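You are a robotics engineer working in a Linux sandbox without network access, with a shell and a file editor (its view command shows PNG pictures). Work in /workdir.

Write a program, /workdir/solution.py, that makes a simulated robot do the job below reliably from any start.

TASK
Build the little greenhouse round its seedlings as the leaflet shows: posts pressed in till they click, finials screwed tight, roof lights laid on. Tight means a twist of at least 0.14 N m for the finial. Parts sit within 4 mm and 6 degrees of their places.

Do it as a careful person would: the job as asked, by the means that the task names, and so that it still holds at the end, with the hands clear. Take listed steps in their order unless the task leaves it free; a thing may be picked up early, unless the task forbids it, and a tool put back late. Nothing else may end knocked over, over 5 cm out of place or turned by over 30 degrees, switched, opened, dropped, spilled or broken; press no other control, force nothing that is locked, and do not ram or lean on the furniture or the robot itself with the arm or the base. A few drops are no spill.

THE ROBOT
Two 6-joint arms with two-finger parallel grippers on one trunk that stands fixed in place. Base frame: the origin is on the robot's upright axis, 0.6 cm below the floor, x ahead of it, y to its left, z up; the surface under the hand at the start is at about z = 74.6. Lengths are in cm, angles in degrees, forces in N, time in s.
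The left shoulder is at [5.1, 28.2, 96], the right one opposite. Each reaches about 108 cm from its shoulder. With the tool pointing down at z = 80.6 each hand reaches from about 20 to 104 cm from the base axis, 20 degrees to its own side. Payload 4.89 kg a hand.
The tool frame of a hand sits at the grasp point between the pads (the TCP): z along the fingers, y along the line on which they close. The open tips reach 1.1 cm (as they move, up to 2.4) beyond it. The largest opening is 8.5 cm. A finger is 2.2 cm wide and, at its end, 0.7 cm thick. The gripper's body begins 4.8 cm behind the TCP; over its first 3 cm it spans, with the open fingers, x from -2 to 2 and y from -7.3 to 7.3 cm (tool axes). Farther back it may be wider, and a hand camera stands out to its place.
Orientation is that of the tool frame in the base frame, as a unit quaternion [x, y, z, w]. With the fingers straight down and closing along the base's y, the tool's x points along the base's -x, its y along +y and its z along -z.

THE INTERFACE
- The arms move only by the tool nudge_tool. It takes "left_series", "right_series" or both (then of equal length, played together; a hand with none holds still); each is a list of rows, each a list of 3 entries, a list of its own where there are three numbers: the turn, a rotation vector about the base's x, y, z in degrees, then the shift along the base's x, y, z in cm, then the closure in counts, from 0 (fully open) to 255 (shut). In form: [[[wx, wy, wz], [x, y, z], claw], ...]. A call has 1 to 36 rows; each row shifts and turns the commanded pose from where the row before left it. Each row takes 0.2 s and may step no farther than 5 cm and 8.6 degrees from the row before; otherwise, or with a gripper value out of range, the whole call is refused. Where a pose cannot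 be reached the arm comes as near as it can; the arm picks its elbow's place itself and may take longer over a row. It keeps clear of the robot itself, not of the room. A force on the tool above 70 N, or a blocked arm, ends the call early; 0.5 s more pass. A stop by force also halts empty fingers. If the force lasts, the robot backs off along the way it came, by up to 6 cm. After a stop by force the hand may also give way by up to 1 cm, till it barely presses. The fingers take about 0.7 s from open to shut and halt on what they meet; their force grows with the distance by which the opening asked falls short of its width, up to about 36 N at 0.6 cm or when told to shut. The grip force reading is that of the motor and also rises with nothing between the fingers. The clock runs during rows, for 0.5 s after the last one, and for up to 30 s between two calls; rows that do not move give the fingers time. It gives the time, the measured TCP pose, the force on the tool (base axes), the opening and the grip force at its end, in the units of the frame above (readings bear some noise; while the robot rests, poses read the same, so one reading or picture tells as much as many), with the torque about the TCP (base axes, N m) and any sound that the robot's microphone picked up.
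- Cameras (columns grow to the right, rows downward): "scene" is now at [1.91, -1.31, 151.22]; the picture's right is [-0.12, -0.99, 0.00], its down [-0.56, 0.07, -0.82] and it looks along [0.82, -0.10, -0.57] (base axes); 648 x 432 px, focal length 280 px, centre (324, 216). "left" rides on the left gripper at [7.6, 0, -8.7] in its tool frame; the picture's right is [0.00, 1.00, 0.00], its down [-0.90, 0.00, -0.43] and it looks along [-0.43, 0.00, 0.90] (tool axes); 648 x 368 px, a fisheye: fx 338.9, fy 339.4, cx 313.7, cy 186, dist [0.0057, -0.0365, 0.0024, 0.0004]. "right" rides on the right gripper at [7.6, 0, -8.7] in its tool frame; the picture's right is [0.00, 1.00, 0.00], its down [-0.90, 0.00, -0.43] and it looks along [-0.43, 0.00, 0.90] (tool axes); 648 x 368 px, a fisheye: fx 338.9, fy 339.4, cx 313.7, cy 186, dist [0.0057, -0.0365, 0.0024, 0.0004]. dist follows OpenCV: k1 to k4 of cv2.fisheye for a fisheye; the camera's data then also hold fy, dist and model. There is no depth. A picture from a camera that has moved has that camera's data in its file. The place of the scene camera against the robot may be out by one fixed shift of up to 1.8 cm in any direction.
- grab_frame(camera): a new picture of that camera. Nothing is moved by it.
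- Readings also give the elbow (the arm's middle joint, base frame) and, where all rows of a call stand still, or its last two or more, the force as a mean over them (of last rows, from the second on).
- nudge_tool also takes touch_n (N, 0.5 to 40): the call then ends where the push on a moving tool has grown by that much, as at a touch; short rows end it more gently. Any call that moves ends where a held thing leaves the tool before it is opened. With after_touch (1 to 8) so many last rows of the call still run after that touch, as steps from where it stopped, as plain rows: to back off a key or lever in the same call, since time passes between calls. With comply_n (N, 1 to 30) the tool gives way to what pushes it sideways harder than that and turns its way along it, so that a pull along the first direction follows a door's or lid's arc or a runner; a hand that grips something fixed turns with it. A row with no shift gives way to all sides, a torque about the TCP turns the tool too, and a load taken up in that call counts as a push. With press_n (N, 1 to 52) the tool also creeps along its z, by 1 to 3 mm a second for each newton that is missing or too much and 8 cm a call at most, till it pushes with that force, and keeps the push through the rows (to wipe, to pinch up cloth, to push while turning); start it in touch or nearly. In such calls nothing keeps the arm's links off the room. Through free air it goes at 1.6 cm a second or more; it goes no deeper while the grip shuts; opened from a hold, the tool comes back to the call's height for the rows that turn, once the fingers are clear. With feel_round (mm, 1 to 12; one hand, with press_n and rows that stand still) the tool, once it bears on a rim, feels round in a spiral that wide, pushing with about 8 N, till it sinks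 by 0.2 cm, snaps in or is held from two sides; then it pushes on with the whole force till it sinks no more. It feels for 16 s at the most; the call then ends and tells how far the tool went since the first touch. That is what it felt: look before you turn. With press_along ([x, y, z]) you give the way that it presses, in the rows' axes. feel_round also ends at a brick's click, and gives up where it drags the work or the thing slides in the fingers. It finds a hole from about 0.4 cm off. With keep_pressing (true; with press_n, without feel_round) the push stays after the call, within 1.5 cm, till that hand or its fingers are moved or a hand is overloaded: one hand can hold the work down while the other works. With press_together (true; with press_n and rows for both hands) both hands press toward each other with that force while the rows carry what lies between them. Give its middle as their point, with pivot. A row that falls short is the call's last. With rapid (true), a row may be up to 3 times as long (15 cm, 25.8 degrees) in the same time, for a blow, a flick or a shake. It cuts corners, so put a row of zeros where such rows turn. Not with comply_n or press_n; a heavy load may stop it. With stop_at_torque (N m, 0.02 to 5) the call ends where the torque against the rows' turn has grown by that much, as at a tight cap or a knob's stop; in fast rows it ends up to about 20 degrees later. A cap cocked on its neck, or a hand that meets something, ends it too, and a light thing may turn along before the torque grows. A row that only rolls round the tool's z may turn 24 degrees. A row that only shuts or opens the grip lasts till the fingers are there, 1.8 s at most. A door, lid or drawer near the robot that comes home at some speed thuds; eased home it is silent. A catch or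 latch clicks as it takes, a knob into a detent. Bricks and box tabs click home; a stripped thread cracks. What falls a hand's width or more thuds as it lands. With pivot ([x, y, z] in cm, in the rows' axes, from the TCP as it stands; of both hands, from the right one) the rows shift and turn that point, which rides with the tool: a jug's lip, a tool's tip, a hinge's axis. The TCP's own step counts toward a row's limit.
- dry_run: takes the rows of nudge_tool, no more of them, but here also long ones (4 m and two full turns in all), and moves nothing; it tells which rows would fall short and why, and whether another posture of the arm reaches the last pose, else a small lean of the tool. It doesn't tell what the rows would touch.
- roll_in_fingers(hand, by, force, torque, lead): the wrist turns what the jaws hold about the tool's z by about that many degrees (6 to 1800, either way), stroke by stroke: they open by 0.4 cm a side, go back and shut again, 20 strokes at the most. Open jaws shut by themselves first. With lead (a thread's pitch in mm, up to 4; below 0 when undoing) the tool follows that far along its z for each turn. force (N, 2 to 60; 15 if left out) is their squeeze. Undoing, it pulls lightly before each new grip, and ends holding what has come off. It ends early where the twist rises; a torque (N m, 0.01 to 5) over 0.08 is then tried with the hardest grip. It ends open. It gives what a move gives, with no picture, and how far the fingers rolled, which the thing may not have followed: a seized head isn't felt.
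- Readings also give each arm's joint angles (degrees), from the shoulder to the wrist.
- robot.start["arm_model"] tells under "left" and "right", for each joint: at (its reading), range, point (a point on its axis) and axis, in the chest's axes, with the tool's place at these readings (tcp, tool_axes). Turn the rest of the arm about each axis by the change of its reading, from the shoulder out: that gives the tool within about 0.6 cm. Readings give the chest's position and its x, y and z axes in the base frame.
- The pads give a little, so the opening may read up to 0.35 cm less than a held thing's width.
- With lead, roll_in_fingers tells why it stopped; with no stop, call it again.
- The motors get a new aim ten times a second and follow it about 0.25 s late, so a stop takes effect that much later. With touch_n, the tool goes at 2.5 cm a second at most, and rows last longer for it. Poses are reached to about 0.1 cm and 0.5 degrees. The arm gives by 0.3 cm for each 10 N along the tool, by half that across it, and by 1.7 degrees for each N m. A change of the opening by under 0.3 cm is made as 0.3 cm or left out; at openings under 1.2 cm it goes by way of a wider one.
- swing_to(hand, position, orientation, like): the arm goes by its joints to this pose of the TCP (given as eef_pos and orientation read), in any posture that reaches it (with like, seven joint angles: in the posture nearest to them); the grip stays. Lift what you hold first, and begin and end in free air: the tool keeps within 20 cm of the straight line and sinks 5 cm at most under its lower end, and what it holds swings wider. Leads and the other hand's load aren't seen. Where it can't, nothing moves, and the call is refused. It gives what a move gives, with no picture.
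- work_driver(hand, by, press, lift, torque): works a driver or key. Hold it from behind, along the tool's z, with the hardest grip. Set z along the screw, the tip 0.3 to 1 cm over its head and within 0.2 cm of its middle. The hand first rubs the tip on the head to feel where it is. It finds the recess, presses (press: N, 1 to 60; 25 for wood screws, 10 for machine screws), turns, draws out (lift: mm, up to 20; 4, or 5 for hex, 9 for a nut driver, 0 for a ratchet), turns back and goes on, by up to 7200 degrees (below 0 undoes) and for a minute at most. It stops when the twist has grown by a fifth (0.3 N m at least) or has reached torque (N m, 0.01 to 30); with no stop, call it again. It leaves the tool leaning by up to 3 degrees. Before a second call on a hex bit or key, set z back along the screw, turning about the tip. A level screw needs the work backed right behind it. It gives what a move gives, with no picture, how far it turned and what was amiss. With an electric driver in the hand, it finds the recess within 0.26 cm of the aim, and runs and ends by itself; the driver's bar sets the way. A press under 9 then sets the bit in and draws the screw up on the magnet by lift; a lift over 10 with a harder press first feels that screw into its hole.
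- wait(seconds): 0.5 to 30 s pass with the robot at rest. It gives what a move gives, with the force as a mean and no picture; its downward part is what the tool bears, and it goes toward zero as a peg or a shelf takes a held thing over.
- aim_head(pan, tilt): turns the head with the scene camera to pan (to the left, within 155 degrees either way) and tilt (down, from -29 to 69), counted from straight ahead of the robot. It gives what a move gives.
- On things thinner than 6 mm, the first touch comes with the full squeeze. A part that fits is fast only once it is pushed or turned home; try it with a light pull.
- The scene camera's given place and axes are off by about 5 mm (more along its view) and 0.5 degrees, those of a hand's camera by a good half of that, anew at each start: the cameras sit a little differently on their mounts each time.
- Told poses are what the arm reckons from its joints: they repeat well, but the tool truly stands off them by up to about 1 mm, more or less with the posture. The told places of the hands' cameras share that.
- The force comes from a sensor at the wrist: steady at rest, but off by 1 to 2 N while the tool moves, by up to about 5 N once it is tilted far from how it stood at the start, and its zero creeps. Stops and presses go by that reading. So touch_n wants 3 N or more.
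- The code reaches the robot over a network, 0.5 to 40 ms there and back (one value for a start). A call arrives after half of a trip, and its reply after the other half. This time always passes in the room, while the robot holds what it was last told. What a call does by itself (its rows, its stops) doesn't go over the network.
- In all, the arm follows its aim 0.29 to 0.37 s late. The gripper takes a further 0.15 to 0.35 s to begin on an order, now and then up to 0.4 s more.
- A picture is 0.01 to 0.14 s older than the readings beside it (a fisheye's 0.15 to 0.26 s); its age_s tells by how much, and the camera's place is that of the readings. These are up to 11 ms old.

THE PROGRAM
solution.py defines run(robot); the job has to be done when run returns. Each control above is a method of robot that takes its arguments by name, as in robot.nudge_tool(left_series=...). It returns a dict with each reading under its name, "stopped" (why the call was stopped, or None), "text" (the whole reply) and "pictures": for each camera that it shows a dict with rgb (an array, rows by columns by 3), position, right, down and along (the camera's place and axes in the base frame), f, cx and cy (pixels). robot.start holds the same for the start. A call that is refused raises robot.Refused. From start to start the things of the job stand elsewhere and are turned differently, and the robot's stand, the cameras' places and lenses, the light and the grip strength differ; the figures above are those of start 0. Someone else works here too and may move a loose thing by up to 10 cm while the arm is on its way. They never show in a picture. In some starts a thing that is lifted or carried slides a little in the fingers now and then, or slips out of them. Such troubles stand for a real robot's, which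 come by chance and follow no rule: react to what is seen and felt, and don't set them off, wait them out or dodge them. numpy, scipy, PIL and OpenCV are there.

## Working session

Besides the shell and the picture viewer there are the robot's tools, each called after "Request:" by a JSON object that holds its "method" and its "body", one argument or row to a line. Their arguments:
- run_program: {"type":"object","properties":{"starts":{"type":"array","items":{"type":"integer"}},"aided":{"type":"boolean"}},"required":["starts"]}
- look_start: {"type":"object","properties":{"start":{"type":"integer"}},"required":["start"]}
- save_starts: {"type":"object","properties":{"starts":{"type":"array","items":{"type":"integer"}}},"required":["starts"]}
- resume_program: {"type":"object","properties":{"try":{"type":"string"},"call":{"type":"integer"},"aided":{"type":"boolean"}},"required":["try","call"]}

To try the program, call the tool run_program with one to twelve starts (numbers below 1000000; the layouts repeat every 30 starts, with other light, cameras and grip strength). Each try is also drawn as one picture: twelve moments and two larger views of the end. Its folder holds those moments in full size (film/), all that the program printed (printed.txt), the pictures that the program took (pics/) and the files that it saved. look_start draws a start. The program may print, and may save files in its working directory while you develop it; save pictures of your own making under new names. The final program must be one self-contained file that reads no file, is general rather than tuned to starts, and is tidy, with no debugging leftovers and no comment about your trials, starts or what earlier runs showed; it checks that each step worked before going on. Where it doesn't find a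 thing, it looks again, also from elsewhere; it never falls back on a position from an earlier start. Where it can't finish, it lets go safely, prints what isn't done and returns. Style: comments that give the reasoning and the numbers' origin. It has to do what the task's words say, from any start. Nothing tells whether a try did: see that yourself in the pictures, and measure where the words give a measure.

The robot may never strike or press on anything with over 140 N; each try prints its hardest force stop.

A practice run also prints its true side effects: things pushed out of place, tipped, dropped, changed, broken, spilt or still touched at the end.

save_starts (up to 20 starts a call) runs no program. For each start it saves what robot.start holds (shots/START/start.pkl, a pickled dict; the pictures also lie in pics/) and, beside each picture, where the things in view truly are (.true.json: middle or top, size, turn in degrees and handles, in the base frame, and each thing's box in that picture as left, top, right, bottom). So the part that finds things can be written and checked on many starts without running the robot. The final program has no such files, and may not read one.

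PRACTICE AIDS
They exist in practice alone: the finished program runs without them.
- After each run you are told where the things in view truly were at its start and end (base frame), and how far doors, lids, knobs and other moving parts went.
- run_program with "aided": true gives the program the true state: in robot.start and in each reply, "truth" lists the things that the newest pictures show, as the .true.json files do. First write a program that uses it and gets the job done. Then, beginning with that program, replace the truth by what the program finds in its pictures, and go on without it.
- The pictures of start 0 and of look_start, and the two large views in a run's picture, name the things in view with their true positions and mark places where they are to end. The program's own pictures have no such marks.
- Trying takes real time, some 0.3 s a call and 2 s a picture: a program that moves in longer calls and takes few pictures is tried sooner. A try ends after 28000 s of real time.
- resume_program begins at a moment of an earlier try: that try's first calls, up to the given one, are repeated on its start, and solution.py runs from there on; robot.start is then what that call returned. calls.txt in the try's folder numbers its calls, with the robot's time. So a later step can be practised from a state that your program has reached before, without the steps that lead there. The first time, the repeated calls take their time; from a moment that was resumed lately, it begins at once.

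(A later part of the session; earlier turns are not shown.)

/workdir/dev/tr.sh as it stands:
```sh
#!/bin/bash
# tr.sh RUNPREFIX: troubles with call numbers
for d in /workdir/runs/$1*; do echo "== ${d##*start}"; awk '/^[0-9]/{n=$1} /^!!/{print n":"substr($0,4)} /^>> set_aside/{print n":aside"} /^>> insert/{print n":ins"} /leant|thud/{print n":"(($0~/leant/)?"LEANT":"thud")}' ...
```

```bash
cd /workdir && cat src/60_plan.py; cat dev/build.py dev/e4.py dev/wrap.py
```

```text
# ---------------------------------------------------------------- planning

class Grasp:
    """The tool's pose against a part, the part's width there, and whether it can be fitted when so held."""

    def __init__(self, T, width, tilt, builds):
        self.T, self.width, self.tilt, self.builds = T, width, tilt, builds


def pinches(low, bite, spots, tilts=(0, 10, 20, 30), rest=np.eye(4), builds=True):
    """Grasps from above, for a part that has the pose `rest` on the table.

    low:   the height that the finger tips go down to.
    bite:  how far above the tips it is pinched.
    spots: where it can be pinched: x, y, the side that the camera is on, and its width there.
    tilts: how far the hand may lean toward that side.
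    """
    grasps = []
    for (x, y, yaw, width), tilt in itertools.product(spots, tilts):
        T, tip = upright(x, y, 0, yaw + 180) @ pose(turn=(0, -tilt, 0)) @ DOWN, tip_reach(width)
        # As the hand leans, a shallow pinch moves toward the pads' lower corner.
        T[:2, 3] -= T[:2, :3] @ (max(0, 1.1 - bite) * np.clip(tilt / 30, -1, 1), 0, tip - bite)
        T[2, 3] = low + abs(T[2, :3]) @ (1.1, 0, tip)
        grasps.append(Grasp(inv(rest) @ T, width, tilt, builds))
    return grasps


class Handling:
    """How a kind of part is held.

    folds: how many turns about its upright leave it looking the same.
    entry: how far it slides down into its place.
    """

    def __init__(self, folds, entry, grasps):
        self.entry, self.grasps, self.rests = entry, grasps, []
        self.turns = np.array([upright(yaw=360 * k / folds) for k in range(folds)])

    def lying(self, rest, lows, width, builds, along=(0,)):
        """Adds how it lies when toppled, top toward -x. The hand leans that way to take it, and the
        other way to stand it up; held otherwise, it can only be laid down elsewhere."""
        self.rests = [upright(yaw=yaw) @ rest for yaw in range(0, 360, 45)]
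        self.grasps += pinches(lows[0], 0.55, [(0, 0, 0, width)], (-40, -50), rest, builds)
        for low, x in itertools.product(lows, along):
            self.grasps += pinches(low, 0.55, [(x, 0, yaw, width) for yaw in (0, 180)], (0, 20, 40), rest, False)
        return self


# Long parts are pinched off their middle, so that the camera, 7.7 cm to the side, sees one end go in.
FAR = (0, 10, 20, 30, 40, 50)           # leaning brings the wrist nearer
ENDWAYS = (0, -10, -18, -25, 10)        # leaning further the other way would hide that end
HANDLING = {
    'plinth': Handling(2, 0, pinches(1.5, 0.5, [(6, 0, yaw, 2) for yaw in (0, 180)] + [
        (9.6, y, yaw, 3.6) for y in (-2.8, 2.8) for yaw in (90, 270)], (0, 10, 20))),
    'pot': Handling(24, 1.2, pinches(2.2, 1.2, [(0, 0, 0, 4.22)], FAR)).lying(
        pose((3.45, 0, 1.47), (0, -79, 0)), (1.4, 2.55), 4.22, True),     # 2.55 clears the plinth
    'post': Handling(4, 1.2, pinches(7, 1.5, [(0, 0, 0, 1.8)])).lying(
        pose((8, 0, 0.9), (0, -90, 0)), (0.3, 1.15), 1.8, True, (-1.4, 0.8, 3, 5.2, 7.4)),
    'long pane': Handling(2, 10, pinches(7, 1.5, [(5.75, 0, 0, 0.4)], ENDWAYS)),
    'short pane': Handling(2, 10, pinches(7, 1.5, [(2.25, 0, 0, 0.4)], ENDWAYS)),
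    'gable': Handling(2, 0.8, pinches(1.4, 1.4, [(1.5, 0, 0, 1.8)])).lying(
        pose((6.35, 0, 0.9), (0, -90, 0)) @ upright(yaw=90), (0.2,), 0.6, False),     # by its stud
    'beam': Handling(2, 1.9, pinches(0.15, 0.4, [(3.2, 0, 0, 2.4)]) + pinches(
        0.3, 0.4, [(x, 0, 0, 2.4) for x in (-10, -6.5, -3.2, 0, 6.5, 10)], (0, 20), builds=False)),
    # A finial is screwed about the tool's axis, so that has to be its own.
    'finial': Handling(24, 0.9, pinches(0.15, 0.45, [(0, 0, 0, 2.2)], FAR[:1])
                       + pinches(0.15, 0.45, [(0, 0, 0, 2.2)], FAR[1:], builds=False)).lying(
        pose((0.67, 0, 1.61), (0, -123, 0)), (0.3, 1.3), 2.2, False),
    'roof light': Handling(2, 1.2, pinches(1.38, 0.65, [(0, 0, yaw, 1.47) for yaw in range(0, 180, 30)], FAR)),
}
# The hand can't turn a finial over that far above the table, but let go at 30 degrees it rights itself.
HANDLING['finial'].rests += [upright(yaw=yaw) @ pose((0, 0, 0.42), (0, -30, 0)) for yaw in range(0, 360, 45)]
SLOPE = pose((0, 4.38, EAVES + 2.86), (-30, 0, 0)) @ upright(z=-0.6)
# The leaflet's steps: the kind of part, and its places on the plinth.
STEPS = {
    'pot': [upright(x, y, DECK - 1.2) for x, y in SEATS],
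    'post': [upright(x, y, DECK) for x, y in SOCKETS],
    'long pane': [upright(0, 6.3 * i, DECK) for i in BOTH],
    'short pane': [upright(9.8 * i, 0, DECK, 90) for i in BOTH],
    'gable': [upright(9.8 * i, 0, EAVES, 90) for i in BOTH],
    'beam': [upright(0, 0, RIDGE)],
    'finial': [upright(9.8 * i, 0, RIDGE + 1) for i in BOTH],
    'roof light': [SLOPE, upright(yaw=180) @ SLOPE],
}
APPROACH = 4.5      # from this far above a grasp the open fingers are clear of any part


def efforts(scene, kind, poses, building=False, spare=0.2):
    """How awkward it is to hold a part at each of these poses, by pose, arm, grasp and turn of the
    part; inf where the arm is too short, or would meet the wall."""
    handling = HANDLING[kind]
    poses = np.asarray(poses)[:, None] @ handling.turns
    result = np.full((len(poses), 2, len(handling.grasps), len(handling.turns)), np.inf, np.float32)
    for g, grasp in enumerate(handling.grasps):
        if building and not grasp.builds:
            continue
        T = raised(poses @ grasp.T, max(APPROACH, handling.entry + 2) if building else APPROACH)
        tilt = np.degrees(np.arccos(np.clip(-T[..., 2, 2], -1, 1)))
        for a, side in enumerate(SIDES.values()):
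            stretch, roll, wrist = posture(side, T)
            cost = (tilt / 25) ** 2 + abs(grasp.tilt) / 40 + abs(roll) / 300 + 1.5 * ramp(stretch, 76, 80) ** 2
            cost += not grasp.builds
            cost[(stretch > FULL_STRETCH - spare) | (abs(roll) > 160) | (tilt > 51)
                 | (apply(inv(scene.table.T), wrist)[..., 1].min(-1) < 6)] = np.inf
            result[:, a, g] = cost
    return result


def crowding(things, side, place, grasp, slack):
    """The cost of having little room round the hand; inf if it would touch."""
    table, *rest = things
    T, points = place @ grasp.T, gripper_points(grasp.width, grasp.width + 2 * slack)
    gap = room_round(rest, side, T, points)
    return np.inf if gap < 0.12 or room_round([table], side, T, points) < 0.1 else 3 * ramp(gap, 1.2, 0) ** 2


def cheapest(costs, extra, most=400):
    """The index with the least cost + extra(index), and that sum. Extras are dear, so few are asked for."""
    best = None, np.inf
    for flat in np.argsort(costs, axis=None)[:most]:
        index = np.unravel_index(flat, np.shape(costs))
        if costs[index] >= best[1]:
            break
        best = min(best, (index, costs[index] + extra(*index)), key=lambda b: b[1])
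    return best


def best_turn(scene, part, T, costs, a, g, slack=0.7):
    """Which turn of a part at T suits arm a and grasp g best, given the efforts, and at what cost."""
    handling, things, side = HANDLING[part.kind], scene.others(part), list(SIDES.values())[a]
    return cheapest(costs[a, g], lambda t: crowding(things, side, T @ handling.turns[t], handling.grasps[g], slack))


class Carry:
    """The best arm and grasp to bring a part from one pose to another; cost is inf if there is none.
    A slide keeps the part's ends as they are, where a carry may swap them."""

    def __init__(self, scene, part, start, end, building=False, slide=False, busy=None):
        handling = HANDLING[part.kind]
        costs = [efforts(scene, part.kind, [start])[0], efforts(scene, part.kind, [end], building)[0]]
        if slide:
            costs = [sum(costs) / 2] * 2
        chosen = {}

        def extra(a, g):
            take = best_turn(scene, part, start, costs[0], a, g)
            put = take if slide else best_turn(scene, part, end, costs[1], a, g, 0.5)
            chosen[a, g] = take[0], put[0]
            return take[1] + put[1] - least[a, g]

        least = costs[0].min(-1) + costs[1].min(-1)
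        # Changing arms takes time, and what has been tried already may fail in the same way again.
        dislike = [[0.7 * (name != busy) + part.tried.count((a, g)) for g in range(len(handling.grasps))]
                   for a, name in enumerate(SIDES)]
        self.choice, self.cost = cheapest(least + dislike, extra)
        if self.choice:
            self.arm, self.grasp = list(SIDES)[self.choice[0]], handling.grasps[self.choice[1]]
            self.take_turn, self.put_turn = (handling.turns[t] for t in chosen[self.choice])


def footprint(scene, things, move=np.eye(4)):
    """Points round the things, just above the table, after this move."""
    points = np.vstack([apply(move @ t.T, t.shape.rim) for t in things])
    points[:, 2] = scene.level + 0.1
    return points


def in_the_way(scene, thing, goal):
    """What a thing would meet if it slid to the goal, or leave without room for the fingers, and the
    points that it sweeps."""
    start, turn = thing.T, yaw_of(inv(thing.T) @ goal)
    moves = [pose(share * (goal - start)[:3, 3]) @ start @ upright(yaw=share * turn) @ inv(start)
             for share in np.linspace(0, 1, 9)]
    swept = [footprint(scene, family(thing, scene.things), move) for move in moves]
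    met = []
    for other in scene.others(thing, scene.table):
        before, least, after = (sideways_gap(other, points) for points in (swept[0], np.vstack(swept), swept[-1]))
        loose = other.kind in STEPS and not other.parent
        if least < min(1, before - 0.05) or loose and after < min(3.2, before - 0.05):
            met.append(other)
    return met, np.vstack(swept)


def sideways_gap(thing, points):
    """The least distance, seen from above, between a thing and the points."""
    hull = ConvexHull(apply(thing.T, thing.shape.corners)[:, :2], qhull_options='QJ').equations
    return (points[:, :2] @ hull[:, :2].T + hull[:, 2]).max(1).min()


def spare_place(scene, part, goals, avoid):
    """A free place on the table, off the points to avoid, that a part can be brought to and from
    which it can go on to one of its goals."""
    handling, racked = HANDLING[part.kind], part.kind in RACKED
    standing = [upright(yaw=yaw) for yaw in range(0, 360 // len(handling.turns), 30)]
    spots = np.array([scene.table.T @ upright(x, y) @ rest for x in np.arange(4, 42, 2) for y in np.arange(10, 116, 2)
                      for rest in standing * (not racked) + handling.rests * bool(racked or part.toppled)])
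    if not len(spots):
        return None
    others = scene.others(part, scene.table)

    def room(T):
        stand_in = Thing(part.kind, T)
        foot = footprint(scene, [stand_in])
        near = [t for t in others if norm((t.middle - stand_in.middle)[:2]) < t.shape.radius + part.shape.radius + 4]
        gap = min([sideways_gap(stand_in, avoid)] + [sideways_gap(t, foot) for t in near])
        return np.inf if gap < 2.5 else 2 * ramp(gap, 5, 2.5)

    spots = spots[[scene.on_table(apply(T, part.shape.corners), 2.5).all() and norm((T - part.T)[:2, 3]) > 1 for T in spots]]
    turned = efforts(scene, part.kind, spots)
    there = turned.min(-1)
    here = efforts(scene, part.kind, [part.T])[0]
    now = np.reshape([best_turn(scene, part, part.T, here, a, g)[1] for a, g in np.ndindex(there[0].shape)], (2, -1))
    later = efforts(scene, part.kind, goals, building=True).min((0, -1))
    if part.toppled and not racked:     # it may have to be stood up on the table before it can go on
        later = np.minimum(later, [20 if grasp.tilt <= -40 else np.inf for grasp in handling.grasps])
    costs = (now + there).min((1, 2)) + (there + later).min((1, 2))

    def extra(i):
        cost = room(spots[i]) - costs[i]
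        for other in (now, later):
            if cost < np.inf:
                cost += cheapest(other + there[i], lambda a, g: best_turn(
                    scene, part, spots[i], turned[i], a, g)[1] - there[i, a, g])[1]
        return cost

    index, _ = cheapest(costs + norm(spots[:, :2, 3] - part.T[:2, 3], axis=1) / 30, extra, 4000)
    return index and spots[index]


def first_to_move(scene, part):
    """The part itself, unless a loose neighbour leaves no room to take it."""
    foot = footprint(scene, [part])
    near = [t for t in scene.others(part) if t.kind in STEPS and not t.parent and sideways_gap(t, foot) < 5]
    near.sort(key=lambda t: sideways_gap(t, foot))
    return next((t for t in [part, *near] if Carry(scene, t, t.T, t.T).cost < np.inf), part)


def bed_down(scene, part):
    """A part that is measured as nearly standing or lying on the table does so exactly."""
    handling, corners = HANDLING[part.kind], part.shape.corners
    if part.kind == 'post' and part.toppled:    # its outline hardly tells its roll, but it rests on a face
        part.T = part.T @ upright(yaw=np.degrees(np.arctan2(part.T[2, 1], part.T[2, 0])))
    rests = [upright(z=-corners[:, 2].min()), *handling.rests[:1]]
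    rest = max((T @ turn for T in rests for turn in handling.turns), key=lambda T: T[2, :3] @ part.T[2, :3])
    turn = Rotation.align_vectors([(0, 0, 1)], [part.T[:3, :3] @ rest[2, :3]])[0].as_rotvec(degrees=True)
    T = pose((*part.middle[:2], scene.level + apply(rest, part.shape.middle)[2]), turn) @ pose(-part.middle) @ part.T
    if norm(apply(T - part.T, corners), axis=1).mean() < 0.65:
        part.T = T


def shifts(T, xs, ys, yaws):
    """Poses round this one, and the cost of moving a thing so far."""
    grid = np.array(list(itertools.product(xs, ys, yaws)))
    poses = np.array([upright(x, y) @ T @ upright(yaw=yaw) for x, y, yaw in grid])
    return poses, norm(grid[:, :2], axis=1) / 3 + abs(grid[:, 2]) / 20 + 2 * grid.any(1)


def best_shift(scene, thing, handle, poses, costs, serves=lambda: True):
    """The best of these poses that a thing can be slid to by its handle, once loose parts are cleared."""
    def extra(i):
        start, cost = thing.T, 0
        if not np.allclose(poses[i], start):
            met, swept = in_the_way(scene, thing, poses[i])
            if not scene.on_table(swept, 1.5).all() or any(t.parent or t.kind not in STEPS for t in met):
                return np.inf
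            cost = 4 * len(met) + Carry(scene, handle, handle.T, poses[i] @ inv(start) @ handle.T, slide=True).cost / 3
        thing.T = poses[i]
        good = cost < np.inf and serves()
        thing.T = start
        return cost if good else np.inf

    index, _ = cheapest(costs, extra, 3000)
    return index and poses[index]


def building_site(scene, plinth):
    """Where the plinth has to stand for the arms to reach every place on it, with a little to spare."""
    sites, costs = shifts(plinth.T, range(-26, 4, 2), range(-10, 26, 2), range(-75, 91, 15))
    for kind, places in STEPS.items():
        parts = [t.T for t in scene.all(kind)]
        take = efforts(scene, kind, parts, spare=0.8).min(-1)
        if kind == 'long pane':
            if not np.isfinite(take).any((1, 2)).all():
                # Their rack will be turned toward the left arm, and sweeps a circle as it goes.
                rack = inv(sites) @ scene.all('pane rack')[0].T[:, 3]
                costs = costs + 8 * (norm(np.maximum(abs(rack[:, :2]) - (11.8, 8.3), 0), axis=1) < 12.8)
            take = np.array([[0], [200]])
        elif kind in ('post', 'short pane'):
            take = np.minimum(take, 200).mean(0)
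        else:
            take = np.minimum(take, 4).mean(0)  # these can be stood on the table to change hands
        for place in places[:1] if kind == 'pot' else places:
            put = efforts(scene, kind, sites @ place, building=True, spare=1.1).min(-1)
            costs = costs + (take + put).min((1, 2)) / 2
    return best_shift(scene, plinth, plinth, sites, costs)


def rack_site(scene, handle, home, panes, places, last):
    """Where the pane rack has to be slid, by the pane that serves as its handle, for one of the panes to
    get to the first of the places. Before the last pane leaves it, it has to be back about at `home`."""
    rack, kind = handle.parent, panes[0].kind
    sites, costs = shifts(home, range(-8, 5), (-6, -4, -2, -1, 0, 1, 2), range(-80, 81, 10))
    sites, costs = np.array([rack.T, *sites]), np.array([-1, *costs])
    off = inv(home) @ sites
    costs[(norm(off[:, :2, 3], axis=1) > 3.2) | (off[:, 0, 0] < np.cos(np.radians(21)))] += np.inf if last else 3
    takes = [efforts(scene, kind, sites @ pane.local, spare=1.1).min(-1) for pane in panes]
    for take, pane in zip(takes, panes):
        take[0] = efforts(scene, kind, [pane.T]).min(-1)    # where it stands, nothing needs to be spared
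    puts = efforts(scene, kind, places, building=True).min(-1)
    jobs = np.array([[(take + put).min((1, 2)) for take in takes] for put in puts])
    costs += np.where(jobs[0].min(0) < np.inf, np.minimum(jobs, 25).mean((0, 1)), np.inf)
    return best_shift(scene, rack, handle, sites, costs, lambda: any(
        Carry(scene, pane, pane.T, places[0], building=True).cost < np.inf for pane in panes))
import glob,sys
# build.py [main.py [checkpoint]] : final program if no argument
s=''.join(open(f).read() for f in sorted(glob.glob('/workdir/src/*.py')))
if len(sys.argv)>1:
    s+=open('/workdir/dev/wrap.py').read()
    if len(sys.argv)>2: s+='CP='+open(sys.argv[2]).read()+'\n'
    s+=open(sys.argv[1]).read()
open('/workdir/solution.py','w').write(s.rstrip()+'\n'); compile(s,'s','exec')
_run=run; _print=print
def print(*a,**k):
    if 'file' not in k: log('!!',*a)
    else: _print(*a,**k)
_pers=Builder.persist
def _p(self,step,*a):
    checkpoint(self,step.__name__); return _pers(self,step,*a)
Builder.persist=_p
def run(robot):
    _run(Spy(robot))

# ================= development wrapper (not part of the final program)
import pickle as _pk, base64 as _b64, time as _time, zlib as _z
np.set_printoptions(precision=2,suppress=True,linewidth=200)
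_LOG=open('log.txt','w')
def log(*a): print(*a,file=_LOG,flush=True)
class Spy:
    def __init__(s,robot,n=0):
        s._r=robot; s.Refused=robot.Refused; s.n=n; s.start=robot.start; s._f=open('calls.pkl','wb')
        if 'left_eef_pos' not in s.start: s.start=s.wait(seconds=.5)
        _pk.dump(('start',{},{k:v for k,v in s.start.items() if k!='pictures'}),s._f)
    def __getattr__(s,name):
        def call(**k):
            r=getattr(s._r,name)(**k); s.n+=1; q=dict(r)
            if name=='grab_frame':
                p=dict(r['pictures'][k['camera']]); p['rgb']=cv2.imencode('.png',p['rgb'])[1]; q['pictures']={k['camera']:p}
                r['pictures'][k['camera']]['n']=s.n; log(s.n,'look',k['camera']); s.truth=r.get('truth')
            else:
                q.pop('pictures',None)
                h=k.get('hand') or ('left' if 'left_series' in k else 'right'); rows=k.get(h+'_series',[])
                extra=[x.replace("the force on the tool changed by as much as was asked; the commanded pose now lies on the row's line, as far along as the tool got",'TOUCH').replace("the force on the tool changed by as much as was asked; the commanded pose now lies on the row's line, as far along as th",'TOUCH')[:200] for x in r['text'].split('\n') if not x.startswith(('left_','right_','chest','head','time','left joints','right joints'))]
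                log(s.n,name[:5],h[0],len(rows),np.sum([a[1] for a in rows],0) if rows else '',rows[-1][2] if rows else '',{a:b for a,b in k.items() if 'series' not in a and a!='hand'} or '','t',r['time'],'p',r[h+'_eef_pos'],'F',r[h+'_force'],'T',r[h+'_wrist_torque'],'w',r[h+'_width'],*extra)
            _pk.dump((name,k,q),s._f); s._f.flush()
            return r
        return call
_vi=View.__init__
def _v(self,picture,hand): _vi(self,picture,hand); self.name=str(picture.get('n'))
View.__init__=_v
_refit=refit; _FITS=open('fits.pkl','wb')
def refit(thing,views,things,spread,about=None):
    state=[(t.kind,t.T,things.index(t.parent) if t.parent in things else None) for t in things]
    f=_refit(thing,views,things,spread,about)
    if len(views)<=3:
        v=views[0]; log('   fit',v.name,thing.kind,'held' if isinstance(thing.parent,Hand) else '',f.change,'+-',f.doubt,'share %.2f/%.2f of %d'%(f.share,f.weakest,f.count))
        _pk.dump(dict(n=int(v.name),ns=[int(w.name) for w in views],share=f.share,weakest=f.weakest,change=f.change,state=state,index=things.index(thing),spread=spread,about=about,mount=v.hand.mount,hand=v.hand.name,T=v.fingers.T,width=v.hand.width,after=thing.T),_FITS); _FITS.flush()
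    return f
def _trace(cls,name):
    fn=getattr(cls,name)
    def w(self,*a,**k):
        log('>>',name,*[x if isinstance(x,str) else x.kind+str(x.T[:3,3]) if isinstance(x,Thing) else '%s|%.0f'%(x[:3,3],yaw_of(x)) if np.shape(x)==(4,4) else '%s tilt %.0f cost %.1f'%(x.arm,x.grasp.tilt,x.cost) if isinstance(x,Carry) and x.cost<np.inf else '' for x in a])
        return fn(self,*a,**k)
    setattr(cls,name,w)
for _n in ('survey','find_again','grasp','insert','set_aside','put_down','slide','install','let_go'): _trace(Builder,_n)
def checkpoint(b,name):
    th=b.scene.things; up=lambda t: t.parent.name if isinstance(t.parent,Hand) else th.index(t.parent) if t.parent else None
    d=dict(n=b.hands['left'].robot.n,things=[(t.kind,t.local.tolist(),up(t)) for t in th],busy=b.busy,hands={n:(h.mount.tolist(),h.closure) for n,h in b.hands.items()})
    open('cp_%d.txt'%d['n'],'w').write(repr(d)); log('## checkpoint',b.hands['left'].robot.n,name)
def restore(robot,d):
    b=Builder(Spy(robot,d['n'])); th=b.scene.things=[Thing(k,np.array(T)) for k,T,p in d['things']]; b.scene.table=th[0]; b.house=th[1]; b.busy=d['busy']
    for t,(k,T,p) in zip(th,d['things']):
        if isinstance(p,str): t.parent=b.hands[p]; b.hands[p].load=t
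        elif p: t.parent=th[p]
    for n,(m,c) in d['hands'].items(): b.hands[n].mount=np.array(m); b.hands[n].closure=c
    return b
```

```bash
cd /workdir && cp -r src /tmp/src_020 && python dev/build.py dev/e4.py && ls runs | tail -40 | tr '\n' ' '; cat dev/sum.py; cat dev/tq.sh
```

```text
015_start0 015_start12 015_start14 015_start15 015_start18 015_start19 015_start3 015_start5 015_start6 015_start9 016_start0 016_start12 016_start13 016_start14 016_start15 016_start16 016_start18 016_start19 016_start3 016_start5 016_start6 016_start9 017_start1 017_start14 017_start5 017_start9 018_start1 018_start12 018_start14 018_start3 018_start5 018_start9 019_start10 019_start11 019_start13 019_start17 019_start2 019_start4 019_start7 019_start8 # sum.py RUNPREFIX: troubles, screwing, gauge stats
import sys,glob,re,collections,numpy as np
G=collections.defaultdict(list); Hh=collections.defaultdict(list)
for d in sorted(glob.glob(f'/workdir/runs/{sys.argv[1]}*'),key=lambda d:int(d.split('start')[-1])):
    L=open(d+'/log.txt').read().split('\n'); n=0; out=[]; kind=None; last=None; deg=0; fr=[]; insp=collections.Counter()
    for l in L:
        if l[:1].isdigit(): n=int(l.split()[0])
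        if l.startswith('>> install'): kind=re.match(r'>> install ([a-z ]*) \[',l)[1]; deg=0; k=0
        if l.startswith('gauge'): G[kind].append((float(l.split()[-1]),d.split('start')[-1],n))
        if l.startswith('height'): last=float(l.split()[1])
        if l.startswith('>> let_go') and last is not None: Hh[kind].append(last); last=None
        if l.startswith('inspect'):
            k+=1
            if k>1: out.append(f'{n}:relook {kind}')
        if 'feel_round' in l: out.append(f'{n}:feel_round {kind} {last:.2f}')
        if 'thud' in l or 'crack' in l: out.append(f'{n}:'+l[l.index('heard'):][:20])
        m=re.search(r'fingers rolled: (-?[\d.]+)',l)
        if m:
            deg+=float(m[1])
            if 'stopped' in l: out.append('%d%s'%(deg,'T' if 'asked for' in l else l[l.index('stopped'):]))
        if l.startswith('!!'): out.append(f'{n}:'+l[3:].replace('; trying again','').replace('The greenhouse is built.','BUILT').replace('the ','')[:110])
    print(d.split('start')[-1],' | '.join(out))
for k in Hh:
    g=np.array([a[0] for a in G[k]] or [0]); h=np.array(Hh[k])
    print('%-10s gauge %.2f..%.2f..%.2f final %.2f..%.2f..%.2f'%(k,g.min(),np.median(g),g.max(),h.min(),np.median(h),h.max()),[('%.2f'%a,b,c) for a,b,c in G[k] if abs(a)>.3])
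#!/bin/bash
/workdir/dev/tr.sh $1 | sed -e 's/[0-9]*:FOUND plinth[^|]*|//g' -e 's/[0-9]*:thud|//g' -e 's/cannot be brought within reach/NOREACH/g' -e 's/ err[^|]* true / true /g' -e 's/is not where it was/gone/g' -e 's/roof light/light/g' -e 's/The greenhouse is built./END/' | python -c "
import sys,re
for l in sys.stdin:
    out=[];seen=[]
    for e in l.strip().split('|'):
        k=re.sub(r'[-\d. ]+','',e)
        if 'DROP' in k or k==':ins': seen=[]
        if seen.count(k)<1+3*(k==':aside' and not any('NOREACH' in s for s in seen)): out.append(e)
        seen.append(k)
    print('|'.join(out))"
```

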